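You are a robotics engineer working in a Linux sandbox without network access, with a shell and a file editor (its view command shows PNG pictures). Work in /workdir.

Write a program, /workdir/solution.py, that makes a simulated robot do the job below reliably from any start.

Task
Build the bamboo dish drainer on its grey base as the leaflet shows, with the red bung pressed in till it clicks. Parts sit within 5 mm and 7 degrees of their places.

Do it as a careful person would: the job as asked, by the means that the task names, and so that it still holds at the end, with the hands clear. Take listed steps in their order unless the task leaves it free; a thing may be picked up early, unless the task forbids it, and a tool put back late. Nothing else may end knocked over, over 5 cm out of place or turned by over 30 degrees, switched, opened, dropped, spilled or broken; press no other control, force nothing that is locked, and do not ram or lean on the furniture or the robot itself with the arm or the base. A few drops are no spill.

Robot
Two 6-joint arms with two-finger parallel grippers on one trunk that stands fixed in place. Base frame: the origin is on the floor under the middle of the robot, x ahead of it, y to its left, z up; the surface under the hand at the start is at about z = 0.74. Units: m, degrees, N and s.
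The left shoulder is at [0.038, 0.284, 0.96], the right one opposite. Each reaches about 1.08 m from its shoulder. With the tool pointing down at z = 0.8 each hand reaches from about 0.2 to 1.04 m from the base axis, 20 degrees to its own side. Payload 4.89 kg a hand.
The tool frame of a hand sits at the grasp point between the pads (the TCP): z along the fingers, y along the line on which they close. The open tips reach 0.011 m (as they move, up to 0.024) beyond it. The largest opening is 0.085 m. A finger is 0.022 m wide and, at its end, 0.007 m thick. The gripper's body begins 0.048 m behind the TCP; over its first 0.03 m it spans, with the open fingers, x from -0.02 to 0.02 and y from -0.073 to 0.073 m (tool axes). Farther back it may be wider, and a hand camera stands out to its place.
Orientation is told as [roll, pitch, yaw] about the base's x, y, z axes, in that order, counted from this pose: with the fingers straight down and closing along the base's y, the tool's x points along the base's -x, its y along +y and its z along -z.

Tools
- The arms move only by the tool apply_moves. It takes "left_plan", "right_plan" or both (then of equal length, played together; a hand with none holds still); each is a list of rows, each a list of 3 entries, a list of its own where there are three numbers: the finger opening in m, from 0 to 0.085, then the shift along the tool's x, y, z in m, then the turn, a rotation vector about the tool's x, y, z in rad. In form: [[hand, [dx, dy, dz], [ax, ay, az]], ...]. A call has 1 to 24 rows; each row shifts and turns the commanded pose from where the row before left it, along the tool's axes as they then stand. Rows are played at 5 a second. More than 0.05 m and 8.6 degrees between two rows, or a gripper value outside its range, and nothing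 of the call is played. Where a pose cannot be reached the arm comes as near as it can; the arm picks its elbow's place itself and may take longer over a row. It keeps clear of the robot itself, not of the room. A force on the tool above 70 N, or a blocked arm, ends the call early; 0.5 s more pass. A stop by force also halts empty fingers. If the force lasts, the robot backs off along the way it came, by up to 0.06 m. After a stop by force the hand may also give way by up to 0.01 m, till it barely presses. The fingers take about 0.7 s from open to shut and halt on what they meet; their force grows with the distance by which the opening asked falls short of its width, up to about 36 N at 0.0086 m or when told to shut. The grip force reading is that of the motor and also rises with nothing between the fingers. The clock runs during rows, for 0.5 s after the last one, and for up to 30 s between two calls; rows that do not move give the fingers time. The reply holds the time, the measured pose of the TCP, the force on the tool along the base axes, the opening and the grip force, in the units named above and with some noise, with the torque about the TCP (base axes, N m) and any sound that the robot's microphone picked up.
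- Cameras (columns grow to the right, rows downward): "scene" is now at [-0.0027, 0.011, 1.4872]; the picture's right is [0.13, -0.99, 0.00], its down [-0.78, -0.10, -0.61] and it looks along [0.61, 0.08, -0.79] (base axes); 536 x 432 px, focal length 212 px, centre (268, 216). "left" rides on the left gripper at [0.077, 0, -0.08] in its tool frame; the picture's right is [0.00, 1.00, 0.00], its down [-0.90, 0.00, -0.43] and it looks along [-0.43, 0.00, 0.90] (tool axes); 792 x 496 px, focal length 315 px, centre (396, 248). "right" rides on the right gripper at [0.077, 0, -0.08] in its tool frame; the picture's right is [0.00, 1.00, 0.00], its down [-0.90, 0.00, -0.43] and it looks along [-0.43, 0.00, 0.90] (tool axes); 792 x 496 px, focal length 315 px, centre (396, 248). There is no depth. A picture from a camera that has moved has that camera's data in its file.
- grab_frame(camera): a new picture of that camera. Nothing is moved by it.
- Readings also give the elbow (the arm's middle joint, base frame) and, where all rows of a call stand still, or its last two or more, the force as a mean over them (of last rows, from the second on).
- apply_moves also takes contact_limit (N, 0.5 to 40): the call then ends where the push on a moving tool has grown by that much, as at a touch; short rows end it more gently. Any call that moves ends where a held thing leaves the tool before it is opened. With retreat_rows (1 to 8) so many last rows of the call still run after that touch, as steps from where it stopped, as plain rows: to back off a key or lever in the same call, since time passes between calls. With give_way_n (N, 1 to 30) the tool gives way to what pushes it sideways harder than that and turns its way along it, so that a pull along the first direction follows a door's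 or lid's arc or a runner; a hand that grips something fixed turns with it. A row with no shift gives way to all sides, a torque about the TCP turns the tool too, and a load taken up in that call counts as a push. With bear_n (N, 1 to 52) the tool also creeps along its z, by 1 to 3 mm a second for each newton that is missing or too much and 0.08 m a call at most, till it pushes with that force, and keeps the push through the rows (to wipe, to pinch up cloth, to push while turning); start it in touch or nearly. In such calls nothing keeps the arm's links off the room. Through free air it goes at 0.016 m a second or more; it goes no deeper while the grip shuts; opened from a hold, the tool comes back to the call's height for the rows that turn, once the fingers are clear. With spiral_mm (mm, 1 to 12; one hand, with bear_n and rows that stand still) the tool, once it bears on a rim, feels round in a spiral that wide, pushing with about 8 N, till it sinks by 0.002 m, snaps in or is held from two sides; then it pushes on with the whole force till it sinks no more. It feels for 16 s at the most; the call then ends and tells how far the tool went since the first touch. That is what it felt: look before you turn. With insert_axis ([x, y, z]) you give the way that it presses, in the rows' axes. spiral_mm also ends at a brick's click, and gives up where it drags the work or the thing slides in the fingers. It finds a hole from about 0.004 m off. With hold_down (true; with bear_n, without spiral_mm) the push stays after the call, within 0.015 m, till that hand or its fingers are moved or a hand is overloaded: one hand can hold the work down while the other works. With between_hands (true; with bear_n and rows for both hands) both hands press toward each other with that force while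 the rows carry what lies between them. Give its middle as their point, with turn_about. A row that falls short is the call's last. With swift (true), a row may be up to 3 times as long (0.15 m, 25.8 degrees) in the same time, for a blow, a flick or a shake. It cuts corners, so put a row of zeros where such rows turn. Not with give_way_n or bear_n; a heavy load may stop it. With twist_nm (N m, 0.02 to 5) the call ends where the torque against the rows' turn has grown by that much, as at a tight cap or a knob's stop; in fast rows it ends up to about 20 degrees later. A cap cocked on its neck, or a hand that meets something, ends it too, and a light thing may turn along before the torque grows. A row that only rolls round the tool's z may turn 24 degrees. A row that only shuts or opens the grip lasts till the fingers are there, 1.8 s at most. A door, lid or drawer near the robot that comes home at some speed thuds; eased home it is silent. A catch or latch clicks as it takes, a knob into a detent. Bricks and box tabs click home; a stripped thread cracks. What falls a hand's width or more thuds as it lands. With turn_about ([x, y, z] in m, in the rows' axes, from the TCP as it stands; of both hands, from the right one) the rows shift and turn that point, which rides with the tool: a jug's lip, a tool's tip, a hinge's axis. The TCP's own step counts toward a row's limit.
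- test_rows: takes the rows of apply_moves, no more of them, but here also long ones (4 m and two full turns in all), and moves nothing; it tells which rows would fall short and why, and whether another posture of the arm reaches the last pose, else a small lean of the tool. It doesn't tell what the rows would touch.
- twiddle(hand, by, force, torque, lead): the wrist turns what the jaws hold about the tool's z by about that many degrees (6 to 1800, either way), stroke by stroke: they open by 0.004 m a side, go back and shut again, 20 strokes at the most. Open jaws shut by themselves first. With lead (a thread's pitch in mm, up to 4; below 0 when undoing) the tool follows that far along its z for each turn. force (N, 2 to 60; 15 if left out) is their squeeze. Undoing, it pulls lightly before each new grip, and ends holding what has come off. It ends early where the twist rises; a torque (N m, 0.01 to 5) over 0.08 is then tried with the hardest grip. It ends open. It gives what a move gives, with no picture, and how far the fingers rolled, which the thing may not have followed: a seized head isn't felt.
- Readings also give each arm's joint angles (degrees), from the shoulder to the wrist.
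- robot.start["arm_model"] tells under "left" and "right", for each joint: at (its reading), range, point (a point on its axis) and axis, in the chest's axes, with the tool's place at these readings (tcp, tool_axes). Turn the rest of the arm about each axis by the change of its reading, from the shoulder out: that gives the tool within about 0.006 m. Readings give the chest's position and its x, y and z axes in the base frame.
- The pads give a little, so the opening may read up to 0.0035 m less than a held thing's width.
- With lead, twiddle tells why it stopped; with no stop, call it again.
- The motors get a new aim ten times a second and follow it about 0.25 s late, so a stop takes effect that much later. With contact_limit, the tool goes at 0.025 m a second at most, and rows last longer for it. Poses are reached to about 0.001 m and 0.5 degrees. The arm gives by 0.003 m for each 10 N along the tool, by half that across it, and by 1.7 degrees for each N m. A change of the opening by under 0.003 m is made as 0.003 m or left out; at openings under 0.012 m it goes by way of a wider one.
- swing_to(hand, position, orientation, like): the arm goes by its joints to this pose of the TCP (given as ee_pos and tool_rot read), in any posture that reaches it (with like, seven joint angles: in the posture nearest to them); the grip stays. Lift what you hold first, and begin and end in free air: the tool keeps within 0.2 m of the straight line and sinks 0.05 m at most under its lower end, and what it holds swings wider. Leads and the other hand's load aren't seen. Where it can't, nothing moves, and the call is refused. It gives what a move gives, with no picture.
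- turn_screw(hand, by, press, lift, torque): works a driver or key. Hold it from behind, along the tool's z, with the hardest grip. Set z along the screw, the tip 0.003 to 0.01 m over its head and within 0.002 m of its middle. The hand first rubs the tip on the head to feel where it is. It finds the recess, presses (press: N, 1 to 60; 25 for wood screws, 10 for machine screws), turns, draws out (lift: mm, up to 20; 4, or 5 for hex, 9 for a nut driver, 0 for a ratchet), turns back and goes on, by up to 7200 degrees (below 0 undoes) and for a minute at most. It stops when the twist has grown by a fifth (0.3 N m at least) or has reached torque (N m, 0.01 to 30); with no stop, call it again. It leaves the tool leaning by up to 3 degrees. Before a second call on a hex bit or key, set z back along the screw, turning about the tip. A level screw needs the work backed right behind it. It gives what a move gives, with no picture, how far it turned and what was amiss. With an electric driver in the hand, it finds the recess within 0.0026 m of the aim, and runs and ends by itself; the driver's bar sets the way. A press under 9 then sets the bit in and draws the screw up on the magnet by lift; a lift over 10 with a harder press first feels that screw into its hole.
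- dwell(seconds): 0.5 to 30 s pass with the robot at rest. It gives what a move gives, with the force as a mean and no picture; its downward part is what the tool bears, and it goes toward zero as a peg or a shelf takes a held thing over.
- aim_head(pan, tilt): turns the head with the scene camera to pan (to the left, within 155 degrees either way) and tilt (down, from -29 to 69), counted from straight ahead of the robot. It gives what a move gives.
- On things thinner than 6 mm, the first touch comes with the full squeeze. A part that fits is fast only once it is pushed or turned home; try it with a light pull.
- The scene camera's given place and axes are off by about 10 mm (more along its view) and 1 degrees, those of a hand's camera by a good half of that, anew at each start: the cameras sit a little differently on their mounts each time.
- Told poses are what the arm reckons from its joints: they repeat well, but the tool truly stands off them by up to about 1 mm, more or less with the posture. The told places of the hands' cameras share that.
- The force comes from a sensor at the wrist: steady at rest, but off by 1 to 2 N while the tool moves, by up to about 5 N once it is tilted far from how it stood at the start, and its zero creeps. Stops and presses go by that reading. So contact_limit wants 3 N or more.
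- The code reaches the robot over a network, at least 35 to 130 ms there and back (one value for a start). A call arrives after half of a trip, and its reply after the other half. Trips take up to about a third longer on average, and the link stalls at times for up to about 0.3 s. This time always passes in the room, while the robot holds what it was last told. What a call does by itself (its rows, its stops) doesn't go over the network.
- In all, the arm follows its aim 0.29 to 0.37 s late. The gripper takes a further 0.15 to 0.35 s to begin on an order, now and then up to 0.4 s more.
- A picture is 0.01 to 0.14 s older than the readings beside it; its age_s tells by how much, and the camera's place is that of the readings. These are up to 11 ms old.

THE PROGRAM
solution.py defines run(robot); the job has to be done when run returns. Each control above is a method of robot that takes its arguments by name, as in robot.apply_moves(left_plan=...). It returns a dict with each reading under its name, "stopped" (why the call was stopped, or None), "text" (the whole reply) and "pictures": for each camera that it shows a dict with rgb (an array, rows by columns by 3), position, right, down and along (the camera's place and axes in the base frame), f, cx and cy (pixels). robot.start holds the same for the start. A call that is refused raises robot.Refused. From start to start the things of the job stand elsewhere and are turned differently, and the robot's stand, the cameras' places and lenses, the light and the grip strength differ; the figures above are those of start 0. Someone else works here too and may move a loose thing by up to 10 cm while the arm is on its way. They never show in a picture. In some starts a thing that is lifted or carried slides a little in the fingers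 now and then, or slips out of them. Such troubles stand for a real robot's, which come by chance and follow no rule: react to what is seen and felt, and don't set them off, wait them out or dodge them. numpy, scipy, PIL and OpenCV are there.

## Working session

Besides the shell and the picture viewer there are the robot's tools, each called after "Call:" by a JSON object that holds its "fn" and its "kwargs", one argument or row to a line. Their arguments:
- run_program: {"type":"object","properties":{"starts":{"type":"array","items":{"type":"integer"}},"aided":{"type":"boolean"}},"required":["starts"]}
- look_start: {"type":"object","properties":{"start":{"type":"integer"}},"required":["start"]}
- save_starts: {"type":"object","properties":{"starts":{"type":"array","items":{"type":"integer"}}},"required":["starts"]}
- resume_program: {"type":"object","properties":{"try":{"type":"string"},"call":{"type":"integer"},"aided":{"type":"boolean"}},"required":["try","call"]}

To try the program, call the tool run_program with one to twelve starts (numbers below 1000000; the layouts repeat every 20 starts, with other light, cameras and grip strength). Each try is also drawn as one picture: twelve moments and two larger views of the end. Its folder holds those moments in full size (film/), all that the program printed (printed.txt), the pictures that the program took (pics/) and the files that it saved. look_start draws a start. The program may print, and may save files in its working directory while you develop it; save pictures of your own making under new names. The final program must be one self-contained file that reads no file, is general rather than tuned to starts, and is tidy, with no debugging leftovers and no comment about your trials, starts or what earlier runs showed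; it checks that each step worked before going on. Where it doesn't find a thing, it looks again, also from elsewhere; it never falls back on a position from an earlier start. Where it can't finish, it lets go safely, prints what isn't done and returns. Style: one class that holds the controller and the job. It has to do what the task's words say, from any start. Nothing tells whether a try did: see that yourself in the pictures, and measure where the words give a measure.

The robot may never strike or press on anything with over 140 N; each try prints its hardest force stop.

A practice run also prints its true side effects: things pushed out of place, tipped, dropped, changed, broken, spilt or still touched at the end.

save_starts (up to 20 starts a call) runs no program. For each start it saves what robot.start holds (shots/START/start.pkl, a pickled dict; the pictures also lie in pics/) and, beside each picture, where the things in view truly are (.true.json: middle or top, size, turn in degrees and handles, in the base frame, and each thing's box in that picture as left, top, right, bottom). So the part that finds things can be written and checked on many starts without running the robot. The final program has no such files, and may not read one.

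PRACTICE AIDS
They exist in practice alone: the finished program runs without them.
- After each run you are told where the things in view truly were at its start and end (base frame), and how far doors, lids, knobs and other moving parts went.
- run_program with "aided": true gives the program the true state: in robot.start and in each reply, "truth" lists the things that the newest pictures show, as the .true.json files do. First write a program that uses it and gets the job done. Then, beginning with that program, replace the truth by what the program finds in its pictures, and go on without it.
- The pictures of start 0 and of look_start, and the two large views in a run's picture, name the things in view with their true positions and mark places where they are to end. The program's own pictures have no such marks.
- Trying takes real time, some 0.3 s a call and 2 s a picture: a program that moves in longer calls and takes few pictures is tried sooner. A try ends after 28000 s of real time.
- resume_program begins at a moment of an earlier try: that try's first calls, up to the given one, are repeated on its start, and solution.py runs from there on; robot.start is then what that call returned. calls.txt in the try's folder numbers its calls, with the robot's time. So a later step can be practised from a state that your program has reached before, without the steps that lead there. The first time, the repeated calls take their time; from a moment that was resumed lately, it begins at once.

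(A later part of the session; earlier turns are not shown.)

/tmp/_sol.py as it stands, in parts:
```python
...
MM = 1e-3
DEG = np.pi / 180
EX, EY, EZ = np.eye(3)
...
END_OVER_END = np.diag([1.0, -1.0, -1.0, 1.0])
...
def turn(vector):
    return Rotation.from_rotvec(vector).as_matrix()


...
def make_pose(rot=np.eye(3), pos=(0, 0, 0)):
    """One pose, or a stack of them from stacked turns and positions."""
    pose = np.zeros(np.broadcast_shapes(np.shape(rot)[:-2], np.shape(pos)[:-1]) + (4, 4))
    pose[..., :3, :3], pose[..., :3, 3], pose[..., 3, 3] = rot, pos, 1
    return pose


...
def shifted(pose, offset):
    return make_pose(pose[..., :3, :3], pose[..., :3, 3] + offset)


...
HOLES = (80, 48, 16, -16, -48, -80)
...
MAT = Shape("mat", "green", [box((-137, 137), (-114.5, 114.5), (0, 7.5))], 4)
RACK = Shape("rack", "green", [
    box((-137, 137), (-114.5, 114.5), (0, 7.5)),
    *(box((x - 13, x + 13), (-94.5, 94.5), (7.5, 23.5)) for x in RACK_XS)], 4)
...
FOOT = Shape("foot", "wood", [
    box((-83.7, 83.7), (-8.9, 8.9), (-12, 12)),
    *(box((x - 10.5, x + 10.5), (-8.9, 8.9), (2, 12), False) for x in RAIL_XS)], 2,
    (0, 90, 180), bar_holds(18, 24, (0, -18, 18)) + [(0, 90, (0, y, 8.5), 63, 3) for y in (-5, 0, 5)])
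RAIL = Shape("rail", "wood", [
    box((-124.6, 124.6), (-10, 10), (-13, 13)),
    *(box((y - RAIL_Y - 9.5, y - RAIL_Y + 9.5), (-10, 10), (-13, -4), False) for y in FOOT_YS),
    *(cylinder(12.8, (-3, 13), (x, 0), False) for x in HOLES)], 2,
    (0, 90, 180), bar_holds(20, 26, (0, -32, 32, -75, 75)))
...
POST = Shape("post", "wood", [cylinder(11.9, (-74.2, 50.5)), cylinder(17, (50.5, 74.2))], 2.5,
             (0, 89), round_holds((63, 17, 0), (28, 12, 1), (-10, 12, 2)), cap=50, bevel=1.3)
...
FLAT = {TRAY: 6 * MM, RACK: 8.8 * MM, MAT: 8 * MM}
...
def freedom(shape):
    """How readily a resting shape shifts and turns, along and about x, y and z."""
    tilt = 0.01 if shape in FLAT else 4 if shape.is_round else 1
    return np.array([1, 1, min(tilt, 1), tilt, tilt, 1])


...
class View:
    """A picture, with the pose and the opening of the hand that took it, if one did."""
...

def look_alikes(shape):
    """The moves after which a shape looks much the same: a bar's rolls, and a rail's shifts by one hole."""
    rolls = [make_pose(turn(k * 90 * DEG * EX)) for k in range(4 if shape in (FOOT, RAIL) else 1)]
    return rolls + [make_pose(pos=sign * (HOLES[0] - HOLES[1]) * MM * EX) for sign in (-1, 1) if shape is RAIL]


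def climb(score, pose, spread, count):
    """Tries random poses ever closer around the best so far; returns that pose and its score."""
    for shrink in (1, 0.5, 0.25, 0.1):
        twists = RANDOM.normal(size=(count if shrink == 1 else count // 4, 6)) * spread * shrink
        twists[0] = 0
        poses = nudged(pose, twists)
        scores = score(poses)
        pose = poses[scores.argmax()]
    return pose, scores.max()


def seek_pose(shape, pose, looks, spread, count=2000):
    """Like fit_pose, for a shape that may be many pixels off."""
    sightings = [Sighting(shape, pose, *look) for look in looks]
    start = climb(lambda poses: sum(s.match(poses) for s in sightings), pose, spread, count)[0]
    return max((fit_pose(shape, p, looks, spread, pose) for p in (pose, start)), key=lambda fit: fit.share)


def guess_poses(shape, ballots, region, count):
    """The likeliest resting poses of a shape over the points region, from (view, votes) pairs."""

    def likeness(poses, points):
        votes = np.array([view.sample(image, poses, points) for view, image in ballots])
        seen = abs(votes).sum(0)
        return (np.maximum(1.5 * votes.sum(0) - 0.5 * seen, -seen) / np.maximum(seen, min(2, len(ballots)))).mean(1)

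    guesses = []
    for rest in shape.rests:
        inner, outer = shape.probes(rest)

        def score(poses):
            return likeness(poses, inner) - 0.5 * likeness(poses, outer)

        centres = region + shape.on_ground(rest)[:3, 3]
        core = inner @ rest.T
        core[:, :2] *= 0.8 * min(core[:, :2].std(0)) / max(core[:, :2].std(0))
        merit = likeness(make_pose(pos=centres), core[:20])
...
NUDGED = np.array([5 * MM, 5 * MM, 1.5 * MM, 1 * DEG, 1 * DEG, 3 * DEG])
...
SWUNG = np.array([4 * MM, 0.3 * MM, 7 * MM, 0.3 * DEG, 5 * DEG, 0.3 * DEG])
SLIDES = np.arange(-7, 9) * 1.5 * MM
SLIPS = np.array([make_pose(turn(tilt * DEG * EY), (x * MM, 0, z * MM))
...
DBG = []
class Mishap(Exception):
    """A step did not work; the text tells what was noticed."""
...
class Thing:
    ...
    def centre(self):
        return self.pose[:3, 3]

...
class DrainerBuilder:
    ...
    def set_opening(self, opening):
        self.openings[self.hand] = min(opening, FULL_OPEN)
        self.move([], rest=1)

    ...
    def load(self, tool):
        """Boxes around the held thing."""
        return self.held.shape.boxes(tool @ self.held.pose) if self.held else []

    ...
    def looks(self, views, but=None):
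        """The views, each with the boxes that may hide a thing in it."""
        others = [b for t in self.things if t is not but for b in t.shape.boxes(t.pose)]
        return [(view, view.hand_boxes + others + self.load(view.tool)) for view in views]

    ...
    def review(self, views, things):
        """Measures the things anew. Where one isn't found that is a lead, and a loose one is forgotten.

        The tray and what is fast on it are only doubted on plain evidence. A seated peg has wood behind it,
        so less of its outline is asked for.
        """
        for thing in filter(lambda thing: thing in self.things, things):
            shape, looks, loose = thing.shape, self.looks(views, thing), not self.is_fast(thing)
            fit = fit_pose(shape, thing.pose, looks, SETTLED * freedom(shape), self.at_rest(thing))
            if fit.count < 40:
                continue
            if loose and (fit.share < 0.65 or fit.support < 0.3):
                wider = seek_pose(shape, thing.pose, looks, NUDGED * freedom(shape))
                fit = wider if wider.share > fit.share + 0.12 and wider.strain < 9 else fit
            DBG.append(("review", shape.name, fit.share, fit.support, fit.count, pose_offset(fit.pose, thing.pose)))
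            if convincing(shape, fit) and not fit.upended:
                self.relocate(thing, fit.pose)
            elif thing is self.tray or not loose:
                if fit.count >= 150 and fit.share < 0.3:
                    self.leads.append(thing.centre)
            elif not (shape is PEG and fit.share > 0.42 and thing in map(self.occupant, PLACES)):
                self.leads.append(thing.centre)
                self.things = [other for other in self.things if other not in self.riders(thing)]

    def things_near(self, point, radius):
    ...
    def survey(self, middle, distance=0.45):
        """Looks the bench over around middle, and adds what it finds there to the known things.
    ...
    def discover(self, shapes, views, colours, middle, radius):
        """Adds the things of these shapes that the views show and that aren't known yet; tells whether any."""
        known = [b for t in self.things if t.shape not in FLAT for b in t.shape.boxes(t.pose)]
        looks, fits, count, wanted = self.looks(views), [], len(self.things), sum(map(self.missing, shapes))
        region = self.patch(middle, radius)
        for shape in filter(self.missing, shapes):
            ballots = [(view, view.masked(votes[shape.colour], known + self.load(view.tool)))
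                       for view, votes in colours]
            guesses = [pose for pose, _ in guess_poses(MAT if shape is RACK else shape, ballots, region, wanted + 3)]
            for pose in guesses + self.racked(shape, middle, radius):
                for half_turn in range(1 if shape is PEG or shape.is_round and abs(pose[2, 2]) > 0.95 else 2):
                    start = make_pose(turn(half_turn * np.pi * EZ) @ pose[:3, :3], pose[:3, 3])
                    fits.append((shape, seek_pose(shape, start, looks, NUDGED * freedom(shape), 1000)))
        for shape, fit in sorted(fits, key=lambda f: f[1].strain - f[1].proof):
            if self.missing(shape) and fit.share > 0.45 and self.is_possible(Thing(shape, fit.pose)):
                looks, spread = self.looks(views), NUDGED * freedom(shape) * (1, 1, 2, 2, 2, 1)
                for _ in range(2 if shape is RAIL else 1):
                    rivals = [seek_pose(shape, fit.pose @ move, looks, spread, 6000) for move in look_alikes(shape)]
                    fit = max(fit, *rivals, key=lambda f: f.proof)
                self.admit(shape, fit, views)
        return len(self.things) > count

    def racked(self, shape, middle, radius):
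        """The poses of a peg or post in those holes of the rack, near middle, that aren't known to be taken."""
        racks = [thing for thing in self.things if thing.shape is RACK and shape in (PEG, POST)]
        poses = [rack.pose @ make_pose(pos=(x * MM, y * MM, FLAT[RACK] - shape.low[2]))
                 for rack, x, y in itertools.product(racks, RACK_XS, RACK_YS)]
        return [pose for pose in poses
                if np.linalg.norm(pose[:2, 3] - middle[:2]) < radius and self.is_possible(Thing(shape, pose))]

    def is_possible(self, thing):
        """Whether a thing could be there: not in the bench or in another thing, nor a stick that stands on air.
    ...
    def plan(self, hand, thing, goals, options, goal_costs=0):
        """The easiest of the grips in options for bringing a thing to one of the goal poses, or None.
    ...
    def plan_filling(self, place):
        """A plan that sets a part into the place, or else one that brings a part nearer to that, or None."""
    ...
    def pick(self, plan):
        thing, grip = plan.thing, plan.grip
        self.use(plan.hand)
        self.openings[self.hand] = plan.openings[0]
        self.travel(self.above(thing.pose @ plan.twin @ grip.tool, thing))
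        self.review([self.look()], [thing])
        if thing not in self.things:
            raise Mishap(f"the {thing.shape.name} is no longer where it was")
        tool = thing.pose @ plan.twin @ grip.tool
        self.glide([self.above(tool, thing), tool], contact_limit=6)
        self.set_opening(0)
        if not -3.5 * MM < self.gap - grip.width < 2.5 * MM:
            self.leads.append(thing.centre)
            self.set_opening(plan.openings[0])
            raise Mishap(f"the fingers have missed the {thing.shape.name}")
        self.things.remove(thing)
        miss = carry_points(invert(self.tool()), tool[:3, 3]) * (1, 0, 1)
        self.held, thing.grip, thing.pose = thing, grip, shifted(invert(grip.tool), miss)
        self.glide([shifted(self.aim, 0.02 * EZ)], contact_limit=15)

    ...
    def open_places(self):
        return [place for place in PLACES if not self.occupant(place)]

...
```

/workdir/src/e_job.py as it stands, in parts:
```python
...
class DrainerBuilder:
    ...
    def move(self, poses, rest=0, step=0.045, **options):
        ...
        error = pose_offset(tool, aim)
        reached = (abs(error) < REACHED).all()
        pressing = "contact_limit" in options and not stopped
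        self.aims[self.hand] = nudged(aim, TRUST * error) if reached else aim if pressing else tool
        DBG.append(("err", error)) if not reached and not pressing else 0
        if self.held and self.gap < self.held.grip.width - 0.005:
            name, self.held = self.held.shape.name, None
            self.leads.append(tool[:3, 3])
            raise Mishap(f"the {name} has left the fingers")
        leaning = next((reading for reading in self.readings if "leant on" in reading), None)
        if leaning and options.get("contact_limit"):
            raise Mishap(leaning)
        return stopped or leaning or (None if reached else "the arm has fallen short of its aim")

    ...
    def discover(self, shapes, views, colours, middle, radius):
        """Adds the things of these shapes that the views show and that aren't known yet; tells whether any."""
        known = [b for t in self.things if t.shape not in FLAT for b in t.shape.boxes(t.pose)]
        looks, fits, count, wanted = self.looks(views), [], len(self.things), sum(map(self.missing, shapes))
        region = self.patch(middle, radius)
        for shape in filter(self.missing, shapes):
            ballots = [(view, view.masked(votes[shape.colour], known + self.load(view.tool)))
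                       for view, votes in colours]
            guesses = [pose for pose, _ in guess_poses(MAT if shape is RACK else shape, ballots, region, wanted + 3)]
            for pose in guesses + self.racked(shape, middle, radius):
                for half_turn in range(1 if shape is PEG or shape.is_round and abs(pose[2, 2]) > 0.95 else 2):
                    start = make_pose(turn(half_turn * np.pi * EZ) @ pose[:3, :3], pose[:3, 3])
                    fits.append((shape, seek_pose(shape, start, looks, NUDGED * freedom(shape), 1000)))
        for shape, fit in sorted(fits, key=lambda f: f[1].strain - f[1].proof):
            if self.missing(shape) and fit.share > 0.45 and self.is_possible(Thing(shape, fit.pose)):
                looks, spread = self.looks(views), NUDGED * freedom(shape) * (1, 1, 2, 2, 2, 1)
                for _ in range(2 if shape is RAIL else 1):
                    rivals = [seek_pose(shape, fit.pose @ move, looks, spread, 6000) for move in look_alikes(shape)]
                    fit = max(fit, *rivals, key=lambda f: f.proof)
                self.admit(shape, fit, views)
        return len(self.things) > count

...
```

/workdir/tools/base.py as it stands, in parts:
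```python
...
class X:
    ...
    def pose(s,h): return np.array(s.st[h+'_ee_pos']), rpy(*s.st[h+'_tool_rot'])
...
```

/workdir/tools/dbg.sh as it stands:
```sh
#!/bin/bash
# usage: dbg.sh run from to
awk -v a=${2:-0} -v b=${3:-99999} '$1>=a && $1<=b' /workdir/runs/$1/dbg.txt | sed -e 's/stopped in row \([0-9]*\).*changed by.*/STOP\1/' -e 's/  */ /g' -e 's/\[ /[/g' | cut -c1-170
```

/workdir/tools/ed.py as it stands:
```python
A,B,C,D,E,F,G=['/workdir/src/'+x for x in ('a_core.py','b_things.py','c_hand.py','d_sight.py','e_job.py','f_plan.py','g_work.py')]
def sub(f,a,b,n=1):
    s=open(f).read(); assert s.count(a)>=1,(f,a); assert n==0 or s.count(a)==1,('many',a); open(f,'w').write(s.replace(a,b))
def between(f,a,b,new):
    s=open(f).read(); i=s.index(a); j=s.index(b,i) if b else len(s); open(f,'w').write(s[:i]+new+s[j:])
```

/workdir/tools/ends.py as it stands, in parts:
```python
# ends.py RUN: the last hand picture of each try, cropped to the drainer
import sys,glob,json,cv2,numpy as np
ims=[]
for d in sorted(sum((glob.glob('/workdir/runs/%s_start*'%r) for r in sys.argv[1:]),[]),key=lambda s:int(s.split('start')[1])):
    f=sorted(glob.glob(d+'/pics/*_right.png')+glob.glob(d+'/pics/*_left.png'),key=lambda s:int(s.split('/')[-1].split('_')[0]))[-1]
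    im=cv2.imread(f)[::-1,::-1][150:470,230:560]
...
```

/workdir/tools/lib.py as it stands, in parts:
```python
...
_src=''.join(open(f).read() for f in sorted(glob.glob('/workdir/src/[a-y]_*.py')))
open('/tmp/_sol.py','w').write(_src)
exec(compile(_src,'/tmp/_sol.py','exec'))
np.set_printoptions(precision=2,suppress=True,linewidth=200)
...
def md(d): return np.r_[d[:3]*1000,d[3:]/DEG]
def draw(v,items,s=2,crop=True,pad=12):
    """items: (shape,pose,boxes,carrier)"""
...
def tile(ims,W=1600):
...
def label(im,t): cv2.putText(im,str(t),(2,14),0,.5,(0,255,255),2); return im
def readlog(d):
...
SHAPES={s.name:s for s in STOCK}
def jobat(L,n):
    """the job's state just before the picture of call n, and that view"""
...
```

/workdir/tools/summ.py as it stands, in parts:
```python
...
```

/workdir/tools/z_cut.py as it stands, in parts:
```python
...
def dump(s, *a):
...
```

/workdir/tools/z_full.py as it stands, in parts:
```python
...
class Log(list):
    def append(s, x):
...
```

```bash
cd /workdir; python3 tools/ends.py 045; python3 tools/summ.py 045 | sed 's/!the fingers have missed the/!missed/g; s/ has left the fingers/ left/g; s/!no cup is to be found/!nocup/g' | cut -c1-620; for d in 4022 4026; do echo $d; n=$(grep -n "SAB post" runs/045_start$d/dbg.txt | cut -d: -f1); tail -n +$n runs/045_start$d/dbg.txt | grep -E " (post|plan|grip|TROUBLE) " | grep -v "review p[eo].*0.9" | cut -c1-150 | head -14; done
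```

```text
4020 snap {} ['41:STAGE bung', '61:!missed bung', '72:STAGE bung', '136:SAB rail 0.10 -24.83 384.13 100.06', '138:!the rail left', '161:STAGE rail', '205:SAB peg 0.37 0.18 -222.59 198.29', '207:!the peg left', '385:SAB cup 0.41 -21.4 -254.5 139.2', '387:!the cup left', '397:STAGE cup'] 50:bung(-2.42,1.4,-0.04|0.81) 81:bung(-1.89,1.29,0.41|0.68) 157:rail(-0.55,4.43,-0.51|0.98) 420:cup(-0.24,1.56,-1.19|0.58)
4022 snap {'near post': 15} ['78:SAB foot 0.35 -34.63 196.05 99.18', '80:!the foot left', '267:SAB post 0.24 53.38 -341.06 267.52', '269:!the post left', '299:!missed post', '316:!missed post', '333:!missed post', '350:!missed post', '367:!missed post', '384:!missed post', '401:!missed post', '417:!missed post', '434:!missed post', "477:!the near post doesn't go in", "511:!the near post doesn't go in", '523:STAGE post', '563:SAB cup 0.58 0.69 -163.31 138.66', '565:!the cup left', '634:!nocup', '693:!nocup', '752:!nocup', '811:!nocup', '869:!nocup', '927:!nocup', '986:!nocup', '1045:!nocup', '1105:!nocup', '1163:!
4023 snap {'bung': 2, 'near peg 5': 2} ['48:SAB bung 0.38 -109.89 -206.9 82.17', '50:!the bung left', '292:SAB post 0.97 -41.92 -43.8 223.62', '294:!the post left', '311:SAB cup 0.77 -6.05 -194.33 120.55', '313:!the cup left'] 115:rail(-0.42,2.8,-0.17|1.00) 333:cup(1.9,-0.17,0.01|0.62)
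4025 snap {} ['92:!the rail left', '109:SAB rail 0.04 -29.9 361.13 100.09', '111:!the rail left', '298:SAB post 0.02 83.19 -389.35 162.71', '300:!the post left', '331:SAB cup 0.30 -52.69 -374.06 138.18', '333:!the cup left'] 
4026 snap {'near post': 21} ['48:SAB bung 0.93 -49.3 -132.84 162.35', '50:!the bung left', '74:STAGE bung', '98:STAGE bung', '333:SAB post 0.81 -22.1 -78.9 132.82', '335:!the post left', '345:STAGE post', '366:!missed post', '382:!missed post', '398:!missed post', '415:!missed post', '431:!missed post', '448:!missed post', "489:!the near post doesn't go in", "524:!the near post doesn't go in", "558:!the near post doesn't go in", '570:STAGE post', '584:!missed post', '597:!the post is no longer where it was', '610:!the post is no longer where it was', '626:!missed post'] 85:bung(-0.47,0.14,0.42|0.58) 107:bung(-2.2
4028 snap {'far peg 3': 2} ['61:!the foot is no longer where it was', '78:SAB foot 0.14 -4.44 283.35 100.15', '80:!the foot left', '210:SAB peg 0.93 43.56 -11.78 123.48', '212:!the peg left', '323:SAB cup 0.36 -15.09 -339.02 139.27', '325:!the cup left'] 
4029 snap {} ['91:SAB rail 0.25 -14.57 326.36 100.07', '93:!the rail left', '116:STAGE rail', '212:SAB peg 0.67 37.59 -76.79 198.46', '214:!the peg left', '293:!the peg has slid in the fingers', '304:STAGE peg', '430:SAB cup 0.23 -103.92 -338.29 134.84', '432:!the cup left'] 293:peg(-31.69,6.82,-26.35|0.59) 295:peg(33.09,-9.63,24.9|0.87)
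4030 snap {} ['48:SAB bung 0.04 -99.09 -286.66 142.23', '50:!the bung left', '124:!the rail left', '259:SAB peg 0.91 -42.11 19.11 243.02', '261:!the peg left', '318:SAB cup 0.89 5.09 -158.31 120.15', '320:!the cup left'] 
4022
 267  531.3 SAB post 0.24 [  53.38 -341.06  267.52]
 269  535.5 TROUBLE the post has left the fingers
 279  548.5 post 0.88 408 [ 673.08 -237.18  765.91][-0.92  0.36  0.15]
 279  548.5 plan far post right  c0.1 w17 open [31, 31] at [ 637.27 -157.44  822.68] | lean  0 roll   -7 | lean  0 roll   15
 288  564.2 grip post 0.90 0.81 120 [ 0.09  0.02 -0.04 -0.01 -0.06 -0.  ]
 292  572.3 review post 0.89 0.84 102 [ 0.22 -0.2  -0.03 -0.37  0.06  0.  ]
 292  572.3 plan near post right  c7.3 w17 open [31, 31] at [ 673.08 -237.18  765.91] | lean 36 roll  148 | lean 45 roll   11
 299  587.3 TROUBLE the fingers have missed the post
 310  606.0 review post 0.88 0.66 409 [ 1.52  0.1  -0.22  0.2   0.22  0.54]
 310  606.0 plan near post right  c8.2 w17 open [31, 31] at [ 674.31 -236.73  765.7 ] | lean 37 roll  149 | lean 45 roll  -19
 316  617.6 TROUBLE the fingers have missed the post
 327  636.1 review post 0.71 0.44 405 [ 2.74  5.09  0.   -0.04 -0.52  0.84]
 327  636.1 plan near post right  c8.5 w17 open [31, 31] at [ 676.67 -231.38  765.71] | lean 40 roll  146 | lean 45 roll  -36
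 330  642.2 review post 0.88 0.67 134 [ 0.84 -0.18 -0.06  0.2   0.4   0.33]
4026
 333  683.5 SAB post 0.81 [-22.1  -78.9  132.82]
 335  687.2 TROUBLE the post has left the fingers
 345  699.8 post 0.96 283 [ 702.75 -127.68  761.15][ 0.05  0.98 -0.17]
 345  699.8 plan STAGE post left  c13.0 w12 open [26, 26] at [ 702.75 -127.68  761.15] | lean  5 roll  118 | lean  4 roll  -65
 349  720.4 review post 1.00 1.00 75 [ 1.04 -0.21 -0.07  0.71 -0.02  0.04]
 356  735.1 grip post 1.00 1.00 66 [ 0.09 -0.16  0.35 -0.03 -0.11 -0.13]
 360  742.4 plan near post left  c9.4 w17 open [31, 31] at [672.45 345.22 756.83] | lean 30 roll  -47 | lean 60 roll   36
 366  751.0 TROUBLE the fingers have missed the post
 376  763.2 review post 0.85 0.51 396 [ 0.24 -1.3   0.02  0.26  0.16 -0.18]
 376  763.2 plan near post left  c10.6 w17 open [31, 31] at [673.15 343.71 757.1 ] | lean 46 roll  -37 | lean 45 roll   42
 382  775.5 TROUBLE the fingers have missed the post
 392  788.3 review post 0.89 0.69 389 [-0.68 -1.27 -0.27 -0.46 -0.27  0.  ]
 392  788.3 plan near post left  c10.3 w17 open [31, 31] at [673.25 343.51 757.01] | lean 46 roll  -37 | lean 45 roll   62
 398  800.6 TROUBLE the fingers have missed the post
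```

View /workdir/v/ends.png

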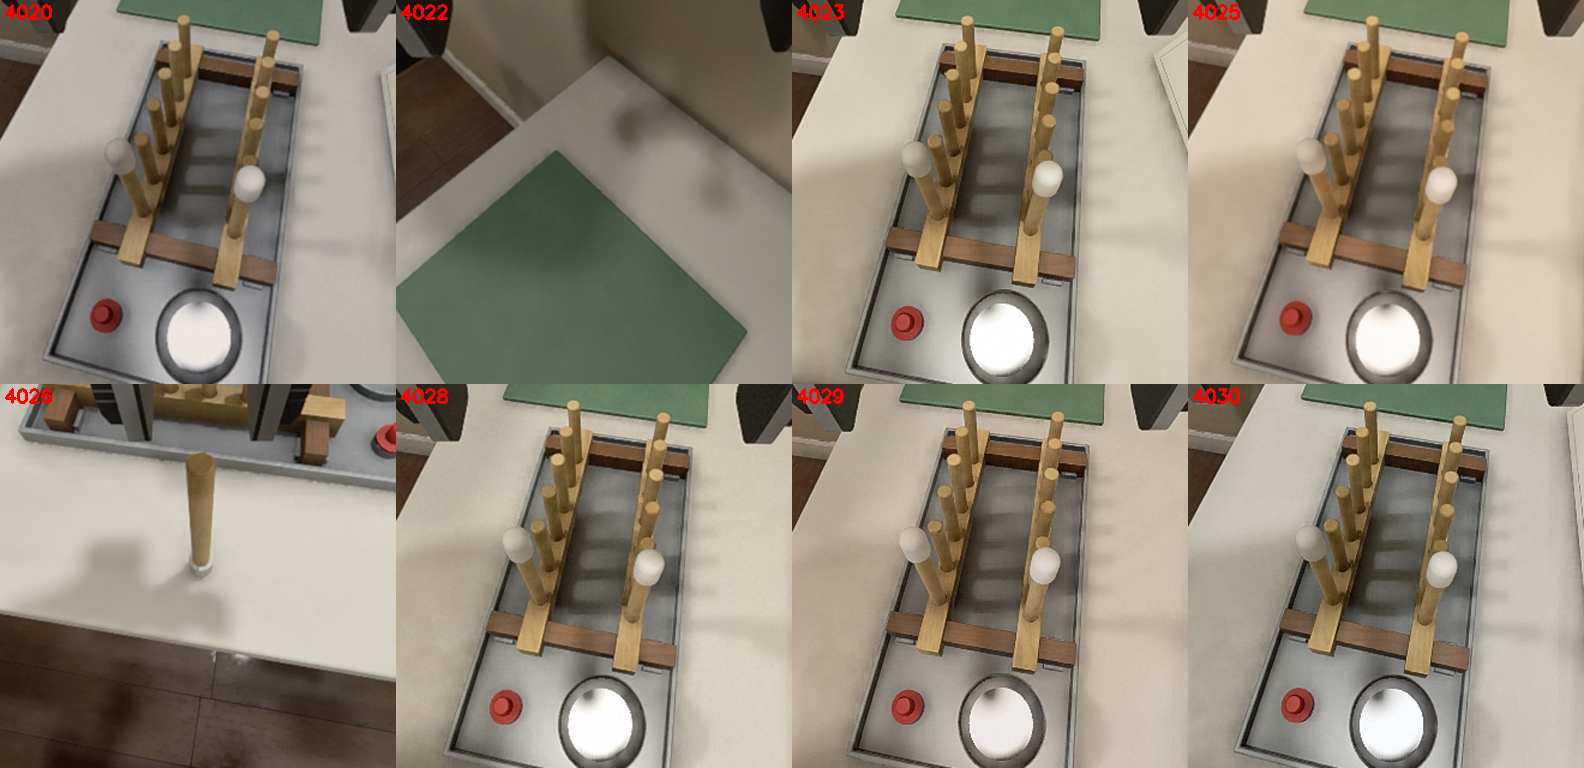

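```bash
cd /workdir && export OMP_NUM_THREADS=1 && cat > /tmp/c5.py <<'EOF'
exec(open('/workdir/tools/lib.py').read())
ims=[]
for run,ns,ref in (('045_start4022',(273,276,279,295),288),('045_start4026',(339,342,345,349,356,370),349)):
    L=readlog('runs/'+run)
    for n in ns:
        if L[n][0]!='grab_frame': print('no',n); continue
        job,v=jobat(L,n); j2=job if n>=ref else jobat(L,ref)[0]
        if job.held: item=(POST,job.held.pose,v.hand_boxes,v.tool)
        else:
            t=[t for t in j2.things if t.shape is POST and abs(t.pose[2,2])<.7][0]; item=(POST,t.pose,job.looks([v],t)[0][1],np.eye(4))
        im=draw(v,[item],s=2,pad=35); s=min(1,330/max(im.shape[:2])); ims.append(label(cv2.resize(im,None,fx=s,fy=s,interpolation=cv2.INTER_AREA),n))
L=readlog('runs/045_start4022')
for n in (569,572,575): ims.append(label(np.ascontiguousarray(cv2.resize(jobat(L,n)[1].rgb[::-1,::-1,::-1].clip(0,255).astype('u1'),None,fx=.62,fy=.62,interpolation=cv2.INTER_AREA)),n))
cv2.imwrite('v/c.png',tile(ims,1500))
EOF
python3 /tmp/c5.py; grep -c . runs/045_start4022/dbg.txt; tools/dbg.sh 045_start4022 563 640 | grep -v "review \(peg\|rail\|foot\|post\)" | head
```

```text
no 295
700
 563 1043.9 SAB cup 0.58 [0.69 -163.31 138.66]
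 565 1048.3 TROUBLE the cup has left the fingers
 575 1062.1 review rack 0.96 0.91 1613 [0.05 0.02 0. 0. -0. -0.04]
 575 1062.1 review bung 0.87 0.79 357 [0.47 0.14 -0.32 -0.47 0.12 -0. ]
 585 1080.0 review mat 0.91 0.84 758 [-0.5 -0.73 -0. 0. -0. -0.03]
 595 1097.7 review rack 0.99 0.98 2030 [0.15 -0.21 -0. -0. -0. 0.01]
 604 1114.1 review base 0.85 0.78 2729 [0.21 -0.04 0. 0. 0. 0.05]
 604 1114.1 review bung 0.86 0.79 325 [-0.78 -0.17 0.12 0.56 0.23 -0. ]
 614 1133.1 review rack 0.96 0.95 1718 [0.08 0.14 -0. -0. -0. 0.03]
 614 1133.1 review bung 0.85 0.76 324 [0.75 0.19 0.01 -0.22 -0.13 -0. ]
```

View /workdir/v/c.png

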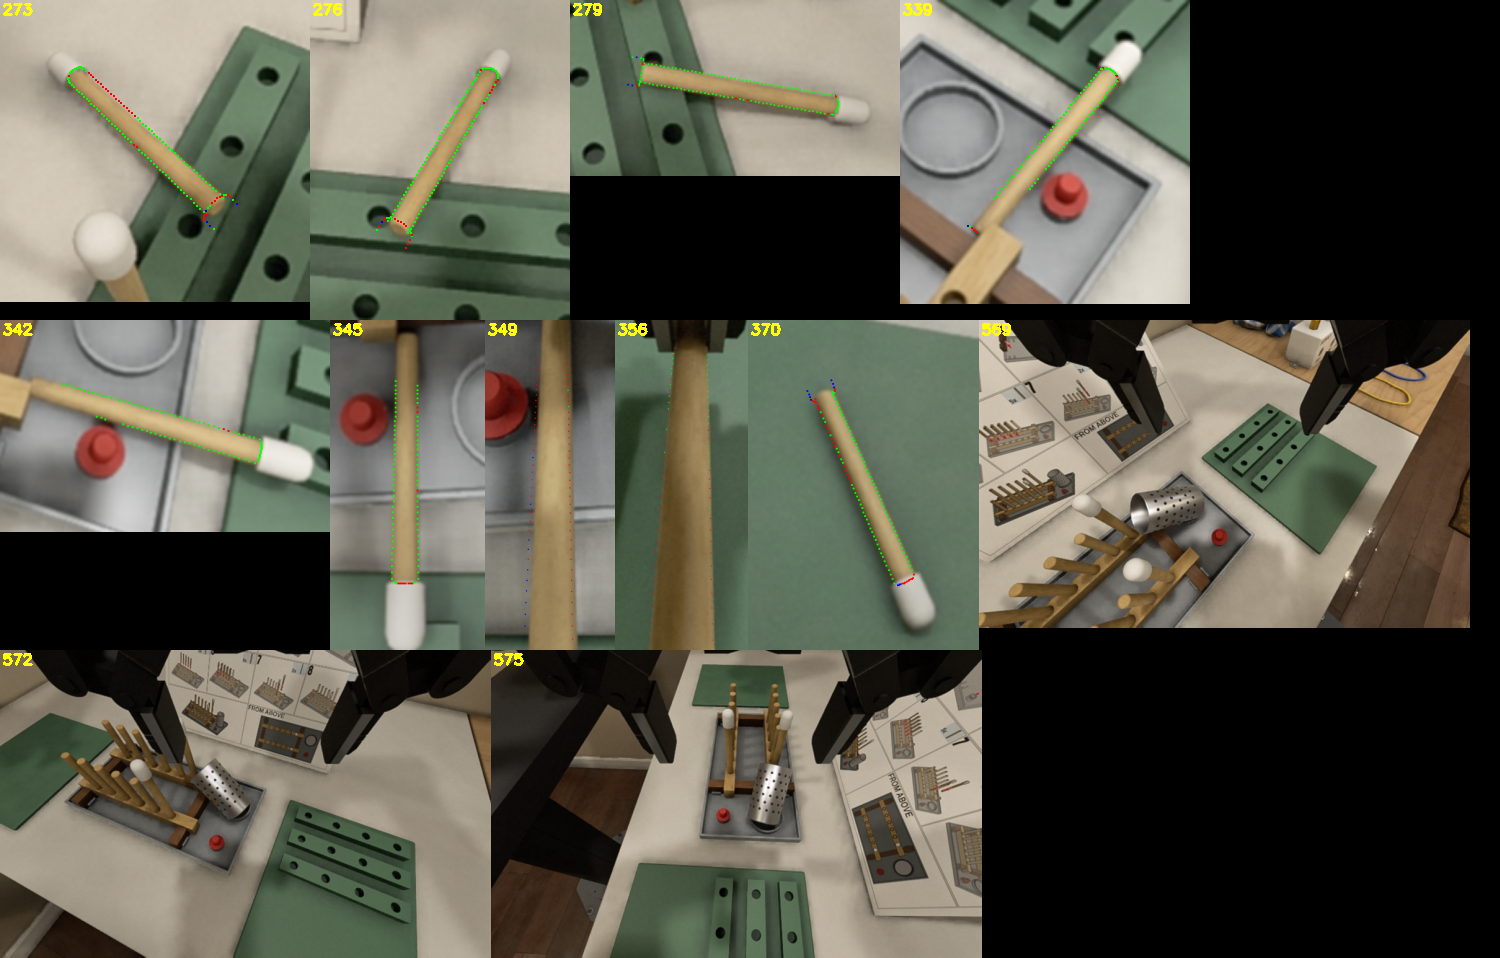

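```bash
cd /workdir && export OMP_NUM_THREADS=1 && cat > tools/postset.py <<'EOF'
exec(open('/workdir/tools/lib.py').read())
out=[]
for d in sorted(glob.glob('runs/0[2-4][0-9]_start*')):
    if not os.path.exists(d+'/dbg.txt') or not any('post has left' in l for l in open(d+'/dbg.txt')): continue
    L=readlog(d); P=[n for n in range(len(L)) if L[n][0]=='grab_frame' and 'snap' in L[n][2] and L[n][1]['camera']!='scene']
    for k in range(2,len(P)-1):
        n=P[k]; sn=L[P[k+1]][2]['snap']
        ly=[p for a,p in sn['things'] if a=='post' and abs(p[2,2])<.8]
        if not ly or P[k]-P[k-2]>7 or L[n][2]['snap']['held'] or not any(l.split()[0]==str(n) and 'post' in l.split()[2:4] for l in open(d+'/dbg.txt')): continue
        job,_=jobat(L,n); job.things=[t for t in job.things if not(t.shape is POST and abs(t.pose[2,2])<.8)]
        views=[jobat(L,m)[1] for m in P[k-2:k+1]]; looks=job.looks(views)
        out.append(dict(run=d[5:],n=n,pose=ly[0],views=[(L[m][2]['pictures'][x.hand],x.mount,x.tool,x.gap,b) for m,(x,b) in zip(P[k-2:k+1],looks)]))
pickle.dump(out,open('/tmp/postset.pkl','wb')); print(collections.Counter(o['run'] for o in out))
EOF
python3 tools/postset.py; cat > tools/t_post.py <<'EOF'
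exec(open('/workdir/tools/lib.py').read().replace("exec(compile(_src,","exec(compile(_src.replace('self.cap + 8 * MM','self.cap + %s * MM'%sys.argv[1]),"))
FL=make_pose(pos=(0,0,-23.7*MM))@END_OVER_END; sp=NUDGED*freedom(POST)*(1,1,2,2,2,1); out=[]
for g in pickle.load(open('/tmp/postset.pkl','rb')):
    looks=[(View(dict(p,rgb=cv2.imdecode(p['rgb'],1)),m,t,gap),b) for p,m,t,gap,b in g['views']]
    a=seek_pose(POST,g['pose'],looks,sp,6000); b=seek_pose(POST,a.pose@FL,looks,sp,6000)
    out.append('%s/%d %.0f(%.2f) %.0f(%.2f)'%(g['run'][9:],g['n'],a.proof,a.share,b.proof,b.share))
print('\n'.join(out))
EOF
(python3 tools/t_post.py 8 > /tmp/g0.txt 2>&1 & python3 tools/t_post.py 15 > /tmp/g1.txt 2>&1; wait); paste /tmp/g0.txt /tmp/g1.txt
```

```text
Counter({'045_start4022': 20, '045_start4026': 13})
4022/279 119(0.89) 134(0.94)	4022/279 114(0.87) 134(0.92)
4022/282 129(0.91) 146(0.97)	4022/282 126(0.90) 141(0.94)
4022/310 129(0.92) 143(0.96)	4022/310 124(0.89) 132(0.92)
4022/313 121(0.90) 144(0.96)	4022/313 113(0.87) 141(0.94)
4022/327 129(0.92) 147(0.97)	4022/327 123(0.89) 149(0.96)
4022/330 117(0.89) 145(0.97)	4022/330 118(0.88) 146(0.95)
4022/344 129(0.92) 144(0.96)	4022/344 123(0.89) 141(0.94)
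4022/347 123(0.91) 144(0.96)	4022/347 113(0.87) 142(0.94)
4022/361 124(0.90) 145(0.96)	4022/361 119(0.88) 148(0.96)
4022/364 127(0.91) 144(0.96)	4022/364 122(0.89) 139(0.94)
4022/378 133(0.93) 146(0.97)	4022/378 127(0.90) 146(0.95)
4022/381 123(0.91) 138(0.95)	4022/381 113(0.87) 135(0.92)
4022/395 130(0.92) 141(0.96)	4022/395 123(0.89) 147(0.95)
4022/398 117(0.90) 149(0.97)	4022/398 113(0.87) 147(0.95)
4022/411 140(0.94) 145(0.97)	4022/411 131(0.91) 145(0.95)
4022/414 125(0.91) 148(0.98)	4022/414 118(0.88) 144(0.95)
4022/428 123(0.90) 139(0.95)	4022/428 117(0.88) 139(0.93)
4022/431 114(0.88) 144(0.96)	4022/431 108(0.85) 138(0.93)
4022/445 126(0.91) 143(0.96)	4022/445 116(0.87) 139(0.94)
4022/540 120(0.90) 93(0.83)	4022/540 119(0.88) 82(0.80)
4026/345 101(0.97) 105(0.97)	4026/345 101(0.97) 110(0.97)
4026/363 25(0.67) 55(0.76)	4026/363 21(0.66) 56(0.76)
4026/376 107(0.88) 157(0.99)	4026/376 98(0.84) 165(0.99)
4026/379 74(0.80) 106(0.87)	4026/379 68(0.77) 113(0.88)
4026/392 115(0.90) 155(0.98)	4026/392 104(0.86) 161(0.98)
4026/395 62(0.78) 94(0.84)	4026/395 56(0.76) 98(0.84)
4026/408 115(0.90) 158(0.99)	4026/408 105(0.86) 168(1.00)
4026/412 83(0.82) 85(0.83)	4026/412 75(0.81) 90(0.83)
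4026/425 114(0.89) 157(0.99)	4026/425 103(0.86) 164(0.99)
4026/428 83(0.84) 123(0.91)	4026/428 79(0.80) 131(0.92)
4026/441 110(0.88) 156(0.99)	4026/441 109(0.87) 163(0.99)
4026/445 72(0.79) 74(0.80)	4026/445 64(0.76) 76(0.80)
4026/458 113(0.89) 152(0.98)	4026/458 100(0.85) 159(0.98)
```

```bash
cd /workdir && export OMP_NUM_THREADS=1 && cat > /tmp/e6.py <<'EOF'
exec(open('tools/ed.py').read())
sub(A, "self.cap + 8 * MM", "self.cap + 15 * MM")
between(D, "def look_alikes", "def climb", '''def look_alikes(shape):
    """The moves after which a shape looks much the same.

    These are a bar's rolls, a rail's shifts by one hole, and a post's cap going to the other end of its wood.
    """
    moves = [make_pose(turn(k * 90 * DEG * EX)) for k in range(4 if shape in (FOOT, RAIL) else 1)]
    if shape is RAIL:
        moves += [make_pose(pos=sign * (HOLES[0] - HOLES[1]) * MM * EX) for sign in (-1, 1)]
    if shape is POST:
        moves.append(shifted(END_OVER_END, (shape.low[2] + shape.cap) * EZ))
    return moves


''')
sub(D, '''def guess_poses(shape, ballots, region, count):
    """The likeliest resting poses of a shape over the points region, from (view, votes) pairs."""
''', '''def guess_poses(shape, ballots, region, count, leans=()):
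    """The likeliest poses of a shape over the points region, from (view, votes) pairs.

    It is taken to rest freely, or to be propped up at one of leans (degrees).
    """
''')
sub(D, "    for rest in shape.rests:\n", "    for rest in shape.rests + [turn(lean * DEG * shape.tipping_axis) for lean in leans]:\n")
sub(E, '''            guesses = [pose for pose, _ in guess_poses(MAT if shape is RACK else shape, ballots, region, wanted + 3)]
            for pose in guesses + self.racked(shape, middle, radius):
''', '''            leans = LEANS if self.setbacks and shape not in FLAT else ()
            guesses = guess_poses(MAT if shape is RACK else shape, ballots, region, wanted + 3, leans)
            for pose in [pose for pose, _ in guesses] + self.racked(shape, middle, radius):
''')
sub(E, "SLIDES = np.arange", "LEANS = (-60, -30, 30, 60)\nSLIDES = np.arange")
sub(G, '''            self.leads.append(thing.centre)
            self.set_opening(plan.openings[0])
            raise Mishap(f"the fingers have missed the {thing.shape.name}")
        self.things.remove(thing)
''', '''            self.leads.append(thing.centre)
            self.set_opening(plan.openings[0])
            raise Mishap(f"the fingers have missed the {thing.shape.name}")
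''')
sub(G, '''        self.set_opening(0)
        if not -3.5''', '''        self.set_opening(0)
        self.things.remove(thing)
        if not -3.5''')
EOF
python3 /tmp/e6.py; cat >> tools/lib.py <<'EOF'
def fmt(x):
    if isinstance(x, np.ndarray) and x.shape == (6,): return str(md(x).round(1))
    if isinstance(x, np.ndarray) and x.shape == (4, 4): return str((x[:3, 3]*1000).round()) + str(x[:3, 2])
    return '%.2f' % x if isinstance(x, float) else str(x)
def resurvey(L,ns,mid,forget=lambda t:False,setbacks=0,dist=.36,plan=True):
    job,_=jobat(L,ns[-1]); job.use=lambda h:None; job.look_around=lambda m,d:[jobat(L,n)[1] for n in ns]; DBG.clear(); job.setbacks=setbacks
    job.things=[t for t in job.things if not forget(t)]; t=time.time(); job.survey(np.array([*mid,.74]),dist)
    print(ns,'%.0fs'%(time.time()-t),[' '.join(map(fmt,d)) for d in DBG if d[0] in SHAPES],end=' ')
    if plan:
        try:
            p=job.plan_filling(job.open_places()[0]); print(p and (p.place.name if p.place else 'STAGE',p.hand,round(float(p.cost),1)),end='')
        except Mishap as e: print(e,end='')
    print(flush=True); return job
EOF
cat > /tmp/c6.py <<'EOF'
exec(open('/workdir/tools/lib.py').read())
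lying=lambda t:t.shape is POST and abs(t.pose[2,2])<.8
if sys.argv[1]=='0':
    L=readlog('runs/045_start4022'); P=[n for n in range(len(L)) if L[n][0]=='grab_frame']; tri=lambda n:P[P.index(n)-2:P.index(n)+1]
    for n in (279,310,411): resurvey(L,tri(n),(.67,-.24),lying)
    for n,mid in ((575,(.58,-.02)),(604,(.55,.11)),(614,(.62,-.19)),(595,(.54,-.26))):
        for sb in (0,1,1): resurvey(L,tri(n),mid,setbacks=sb,dist=.36 if n==575 else .45)
else:
    L=readlog('runs/045_start4026'); P=[n for n in range(len(L)) if L[n][0]=='grab_frame']; tri=lambda n:P[P.index(n)-2:P.index(n)+1]
    for n in (345,345,345): resurvey(L,tri(n),(.7,-.1),lying)
    for n in (376,392,458): resurvey(L,tri(n),(.67,.34),lying)
    for n in (594,607): 
        if n in P: resurvey(L,tri(n),(.55,.01),lambda t:t.shape is POST and t.centre[0]<.6,setbacks=1)
EOF
(python3 /tmp/c6.py 0 > /tmp/g0.txt 2>&1 & python3 /tmp/c6.py 1 > /tmp/g1.txt 2>&1; wait); cat /tmp/g0.txt /tmp/g1.txt | cut -c1-200
```

```text
[273, 276, 279] 2s ['post 0.93 415 [ 695. -245.  761.][ 0.92 -0.35 -0.18]'] ('far post', 'right', 0.0)
[304, 307, 310] 2s ['post 0.95 416 [ 696. -245.  761.][ 0.92 -0.34 -0.18]'] ('near post', 'right', 9.5)
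[405, 408, 411] 2s ['post 0.95 413 [ 706. -234.  760.][ 0.96 -0.24 -0.17]'] ('near post', 'right', 10.3)
[569, 572, 575] 4s [] no cup is to be found
[569, 572, 575] 6s ['cup 0.84 529 [610.  -0. 795.][0.19 0.78 0.6 ]'] ('cup', 'right', 5.8)
[569, 572, 575] 6s ['cup 0.86 530 [610.  -0. 794.][0.19 0.78 0.6 ]'] ('cup', 'right', 5.6)
[598, 601, 604] 5s [] no cup is to be found
[598, 601, 604] 6s ['cup 0.94 498 [610.  -0. 795.][0.19 0.78 0.6 ]'] ('cup', 'right', 5.3)
[598, 601, 604] 6s ['cup 0.93 497 [610.  -0. 795.][0.19 0.78 0.6 ]'] ('cup', 'right', 6.1)
[608, 611, 614] 5s [] no cup is to be found
[608, 611, 614] 14s [] no cup is to be found
[608, 611, 614] 5s ['cup 0.83 470 [611.  -0. 795.][0.19 0.76 0.62]'] ('cup', 'right', 5.6)
[589, 592, 595] 4s [] no cup is to be found
[589, 592, 595] 12s ['cup 0.69 392 [606. -13. 791.][0.2  0.79 0.58]'] ('cup', 'right', 6.3)
[589, 592, 595] 5s ['cup 0.69 393 [606. -13. 791.][0.2  0.79 0.58]'] ('cup', 'right', 6.0)
[339, 342, 345] 2s ['post 0.97 299 [ 702. -152.  765.][-0.04 -0.99  0.16]'] ('near post', 'right', 5.5)
[339, 342, 345] 2s ['post 0.97 296 [ 702. -152.  765.][-0.04 -0.99  0.16]'] ('near post', 'right', 5.5)
[339, 342, 345] 2s ['post 0.98 297 [ 702. -152.  765.][-0.04 -0.99  0.16]'] ('near post', 'right', 5.4)
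[370, 373, 376] 1s ['post 0.99 421 [661. 365. 757.][-0.51  0.86  0.02]'] ('STAGE', 'left', 8.6)
[386, 389, 392] 1s ['post 0.98 423 [661. 365. 757.][-0.51  0.86  0.02]'] ('STAGE', 'left', 8.7)
[452, 455, 458] 1s ['post 0.98 420 [662. 366. 758.][-0.51  0.86  0.03]'] ('STAGE', 'left', 8.5)
[588, 591, 594] 2s [] no post is to be found
[601, 604, 607] 2s [] no post is to be found
```

```bash
cd /workdir && export OMP_NUM_THREADS=1 && cat > /tmp/e7.py <<'EOF'
exec(open('tools/ed.py').read())
sub(E, '''                    fit = max(fit, *rivals, key=lambda f: f.proof)
''', '''                    fit = max(fit, *rivals, key=lambda f: (self.is_possible(Thing(shape, f.pose)), f.proof))
''')
EOF
python3 /tmp/e7.py; (timeout 560 python3 tools/t_disc.py 0 1 045 044 041_start30[0-4] > /tmp/d0.txt 2>&1 & timeout 560 python3 tools/t_disc.py 1 1 045 044 041_start30[0-4] > /tmp/d1.txt 2>&1; wait); cat /tmp/d0.txt /tmp/d1.txt | sed 's/ cal \[[^]]*\] \[[^]]*\]//' | cut -c1-190
```

```text
041s3002 51 {} err [1.4 2.7 0.8] bun90 cup89 foo96 mat82 peg97 pos93 rac87 rai91 up []
041s3008 48 {} err [1.  0.6 0.1] bun83 cup79 foo88 mat92 peg99 pos94 rac85 rai96 up []
041s3041 43 {} err [1.3 1.7 0.5] bun84 cup72 foo96 mat92 peg97 pos90 rac84 rai97 up [-0.4]
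044s4001 38 {} err [1.3 1.6 0.4] bun90 cup85 foo95 mat82 peg83 pos89 rac83 rai99 up [-0.4]
044s4007 50 {} err [1.9 1.7 0.4] bun87 cup86 foo96 mat88 peg94 pos95 rac84 rai95 up [-0.3]
044s4014 49 {} err [0.7 0.7 0.1] bun83 cup78 foo97 mat90 peg92 pos96 rac83 rai97 up []
045s4020 47 {} err [0.8 0.8 0.3] bun86 cup81 foo96 mat89 peg97 pos95 rac86 rai94 up [-0.4]
045s4023 48 {} err [0.4 1.  0.5] bun88 cup83 foo96 mat85 peg96 pos96 rac83 rai96 up []
045s4026 46 {} err [1.3 0.6 1. ] bun85 cup83 foo95 mat91 peg97 pos94 rac82 rai99 up []
045s4029 46 {} err [1.5 0.6 0.6] bun89 cup90 foo97 mat92 peg96 pos93 rac87 rai97 up [1.0]
041s3006 46 {} err [1.4 0.8 0.2] bun90 cup87 foo97 mat91 peg98 pos96 rac85 rai99 up []
041s3017 52 {} err [2.6 0.9 1.8] bun86 cup84 foo97 mat86 peg98 pos95 rac79 rai96 up [0.0, 1.0]
041s3047 45 {} err [1.  0.9 0.4] bun91 cup87 foo97 mat92 peg95 pos95 rac87 rai95 up [-0.4]
044s4004 40 {} err [1.1 1.2 0.5] bun91 cup86 foo96 mat95 peg95 pos95 rac85 rai97 up []
044s4012 49 {} err [1.3 0.9 0.4] bun89 cup89 foo97 mat88 peg98 pos96 rac86 rai95 up [-0.4]
044s4018 47 {} err [0.6 0.8 0.8] bun91 cup83 foo97 mat83 peg98 pos96 rac84 rai99 up []
045s4022 45 {} err [1.1 1.1 0.6] bun87 cup81 foo96 mat89 peg98 pos92 rac87 rai96 up []
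045s4025 48 {} err [0.8 0.8 0.3] bun91 cup86 foo97 mat92 peg92 pos92 rac83 rai96 up []
045s4028 47 {} err [1.6 1.4 0.4] bun89 cup88 foo88 mat92 peg98 pos96 rac86 rai97 up []
045s4030 46 {} err [2.2 0.9 0.7] bun93 cup88 foo96 mat85 peg99 pos96 rac88 rai95 up []
```

```bash
cd /workdir && export OMP_NUM_THREADS=1; tools/dbg.sh 045_start4029 212 330 | grep -v "review \(rail\|foot\|base\|rack\|bung\|mat\|cup\|post\)\| aim \|review peg 0.[789]\|review peg 1" | cut -c1-160 | sed -n '1,8p;20,60p'; tools/dbg.sh 045_start4020 41 72 | cut -c1-160
```

```text
 212 422.1 SAB peg 0.67 [37.59 -76.79 198.46]
 214 425.9 TROUBLE the peg has left the fingers
 283 532.1 plan far peg 5 right c1.5 w12 open [26, 26] at [558.87 -310.64 799.4 ] | lean 0 roll 30 | lean 0 roll 63
 293 549.6 grip peg 0.59 0.41 68 [-31.69 0.58 6.82 -0.3 -26.35 -0.08]
 293 549.6 TROUBLE the peg has slid in the fingers
 295 555.2 grip peg 0.87 0.80 69 [33.09 -0.62 -9.63 0.31 24.9 0.08]
 304 572.9 peg 0.98 249 [525.75 -30.64 769.28][-0.12 0.93 -0.34]
 304 572.9 plan STAGE peg right c3.7 w12 open [0, 26] at [1.39 -0.04 49.29] | lean 5 roll 80 | lean 1 roll -85
 41 93.2 rack 0.86 2177 [600.08 -226.9 740.24][-0. -0. 1.]
 41 93.2 post 0.97 316 [705.77 -151.91 823.78][-0. 0. 1.]
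 41 93.2 post 0.94 317 [705.53 -302.03 823.7 ][0. 0. 1.]
 41 93.2 peg 1.00 253 [609.57 -251.82 798.96][-0. -0. 1.]
 41 93.2 peg 1.00 253 [609.6 -201.82 798.95][-0. 0. 1.]
 41 93.2 peg 1.00 253 [657.86 -151.84 798.71][-0. 0. 1.]
 41 93.2 peg 1.00 248 [609.55 -301.9 798.65][-0. 0. 1.]
 41 93.2 peg 1.00 248 [609.71 -151.84 798.67][0. 0. 1.]
 41 93.2 peg 1.00 246 [657.59 -251.98 799.1 ][-0. 0. 1.]
 41 93.2 peg 1.00 245 [657.54 -302.04 798.82][-0. 0. 1.]
 41 93.2 peg 0.98 253 [657.68 -201.93 798.94][-0. 0. 1.]
 41 93.2 peg 0.98 249 [705.7 -201.94 798.71][-0. 0. 1.]
 41 93.2 peg 0.97 234 [705.63 -251.93 798.65][0. 0. 1.]
 41 93.2 bung 0.85 554 [433.35 -320.82 752.46][-0.92 -0.01 -0.39]
 41 93.2 cup 0.81 435 [526.68 -248.14 792.98][-0. -0.01 1. ]
 41 93.2 plan STAGE bung right c13.8 w14 open [28, 28] at [433.35 -320.82 752.46] | lean 8 roll 7 | lean 28 roll 39
 44 115.0 review bung 0.86 0.79 190 [0.47 -0.31 -0.12 -0.13 -1.49 0.22]
 50 126.0 grip bung 0.81 0.76 71 [-2.42 -0.01 1.4 -0.01 -0.04 0.02]
 51 130.2 press 3 [-0.34 0.17 -3.49 0.04 -0.16 0.06] [-1.1, 0.1, 0.6] None
 54 133.4 review bung 0.50 0.30 176 [-0.21 -9.38 -1.29 -0.44 -1.55 -2.27]
 54 133.4 plan bung left c8.0 w14 open [28, 28] at [454.54 94.19 750.59] | lean 50 roll -38 | lean 15 roll 31
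 58 144.0 review bung 0.52 0.43 176 [0.36 1.29 -0.06 -0.52 0.36 0.47]
 61 149.7 TROUBLE the fingers have missed the bung
 72 168.6 review bung 0.01 0.01 543 [0.17 -0.32 -0.01 0.05 0.01 0.02]
 72 168.6 bung 0.89 473 [489.48 223.75 754.01][-0.69 -0.59 -0.43]
 72 168.6 plan STAGE bung right c14.0 w14 open [28, 28] at [489.48 223.75 754.01] | lean 10 roll -6 | lean 40 roll 61
```

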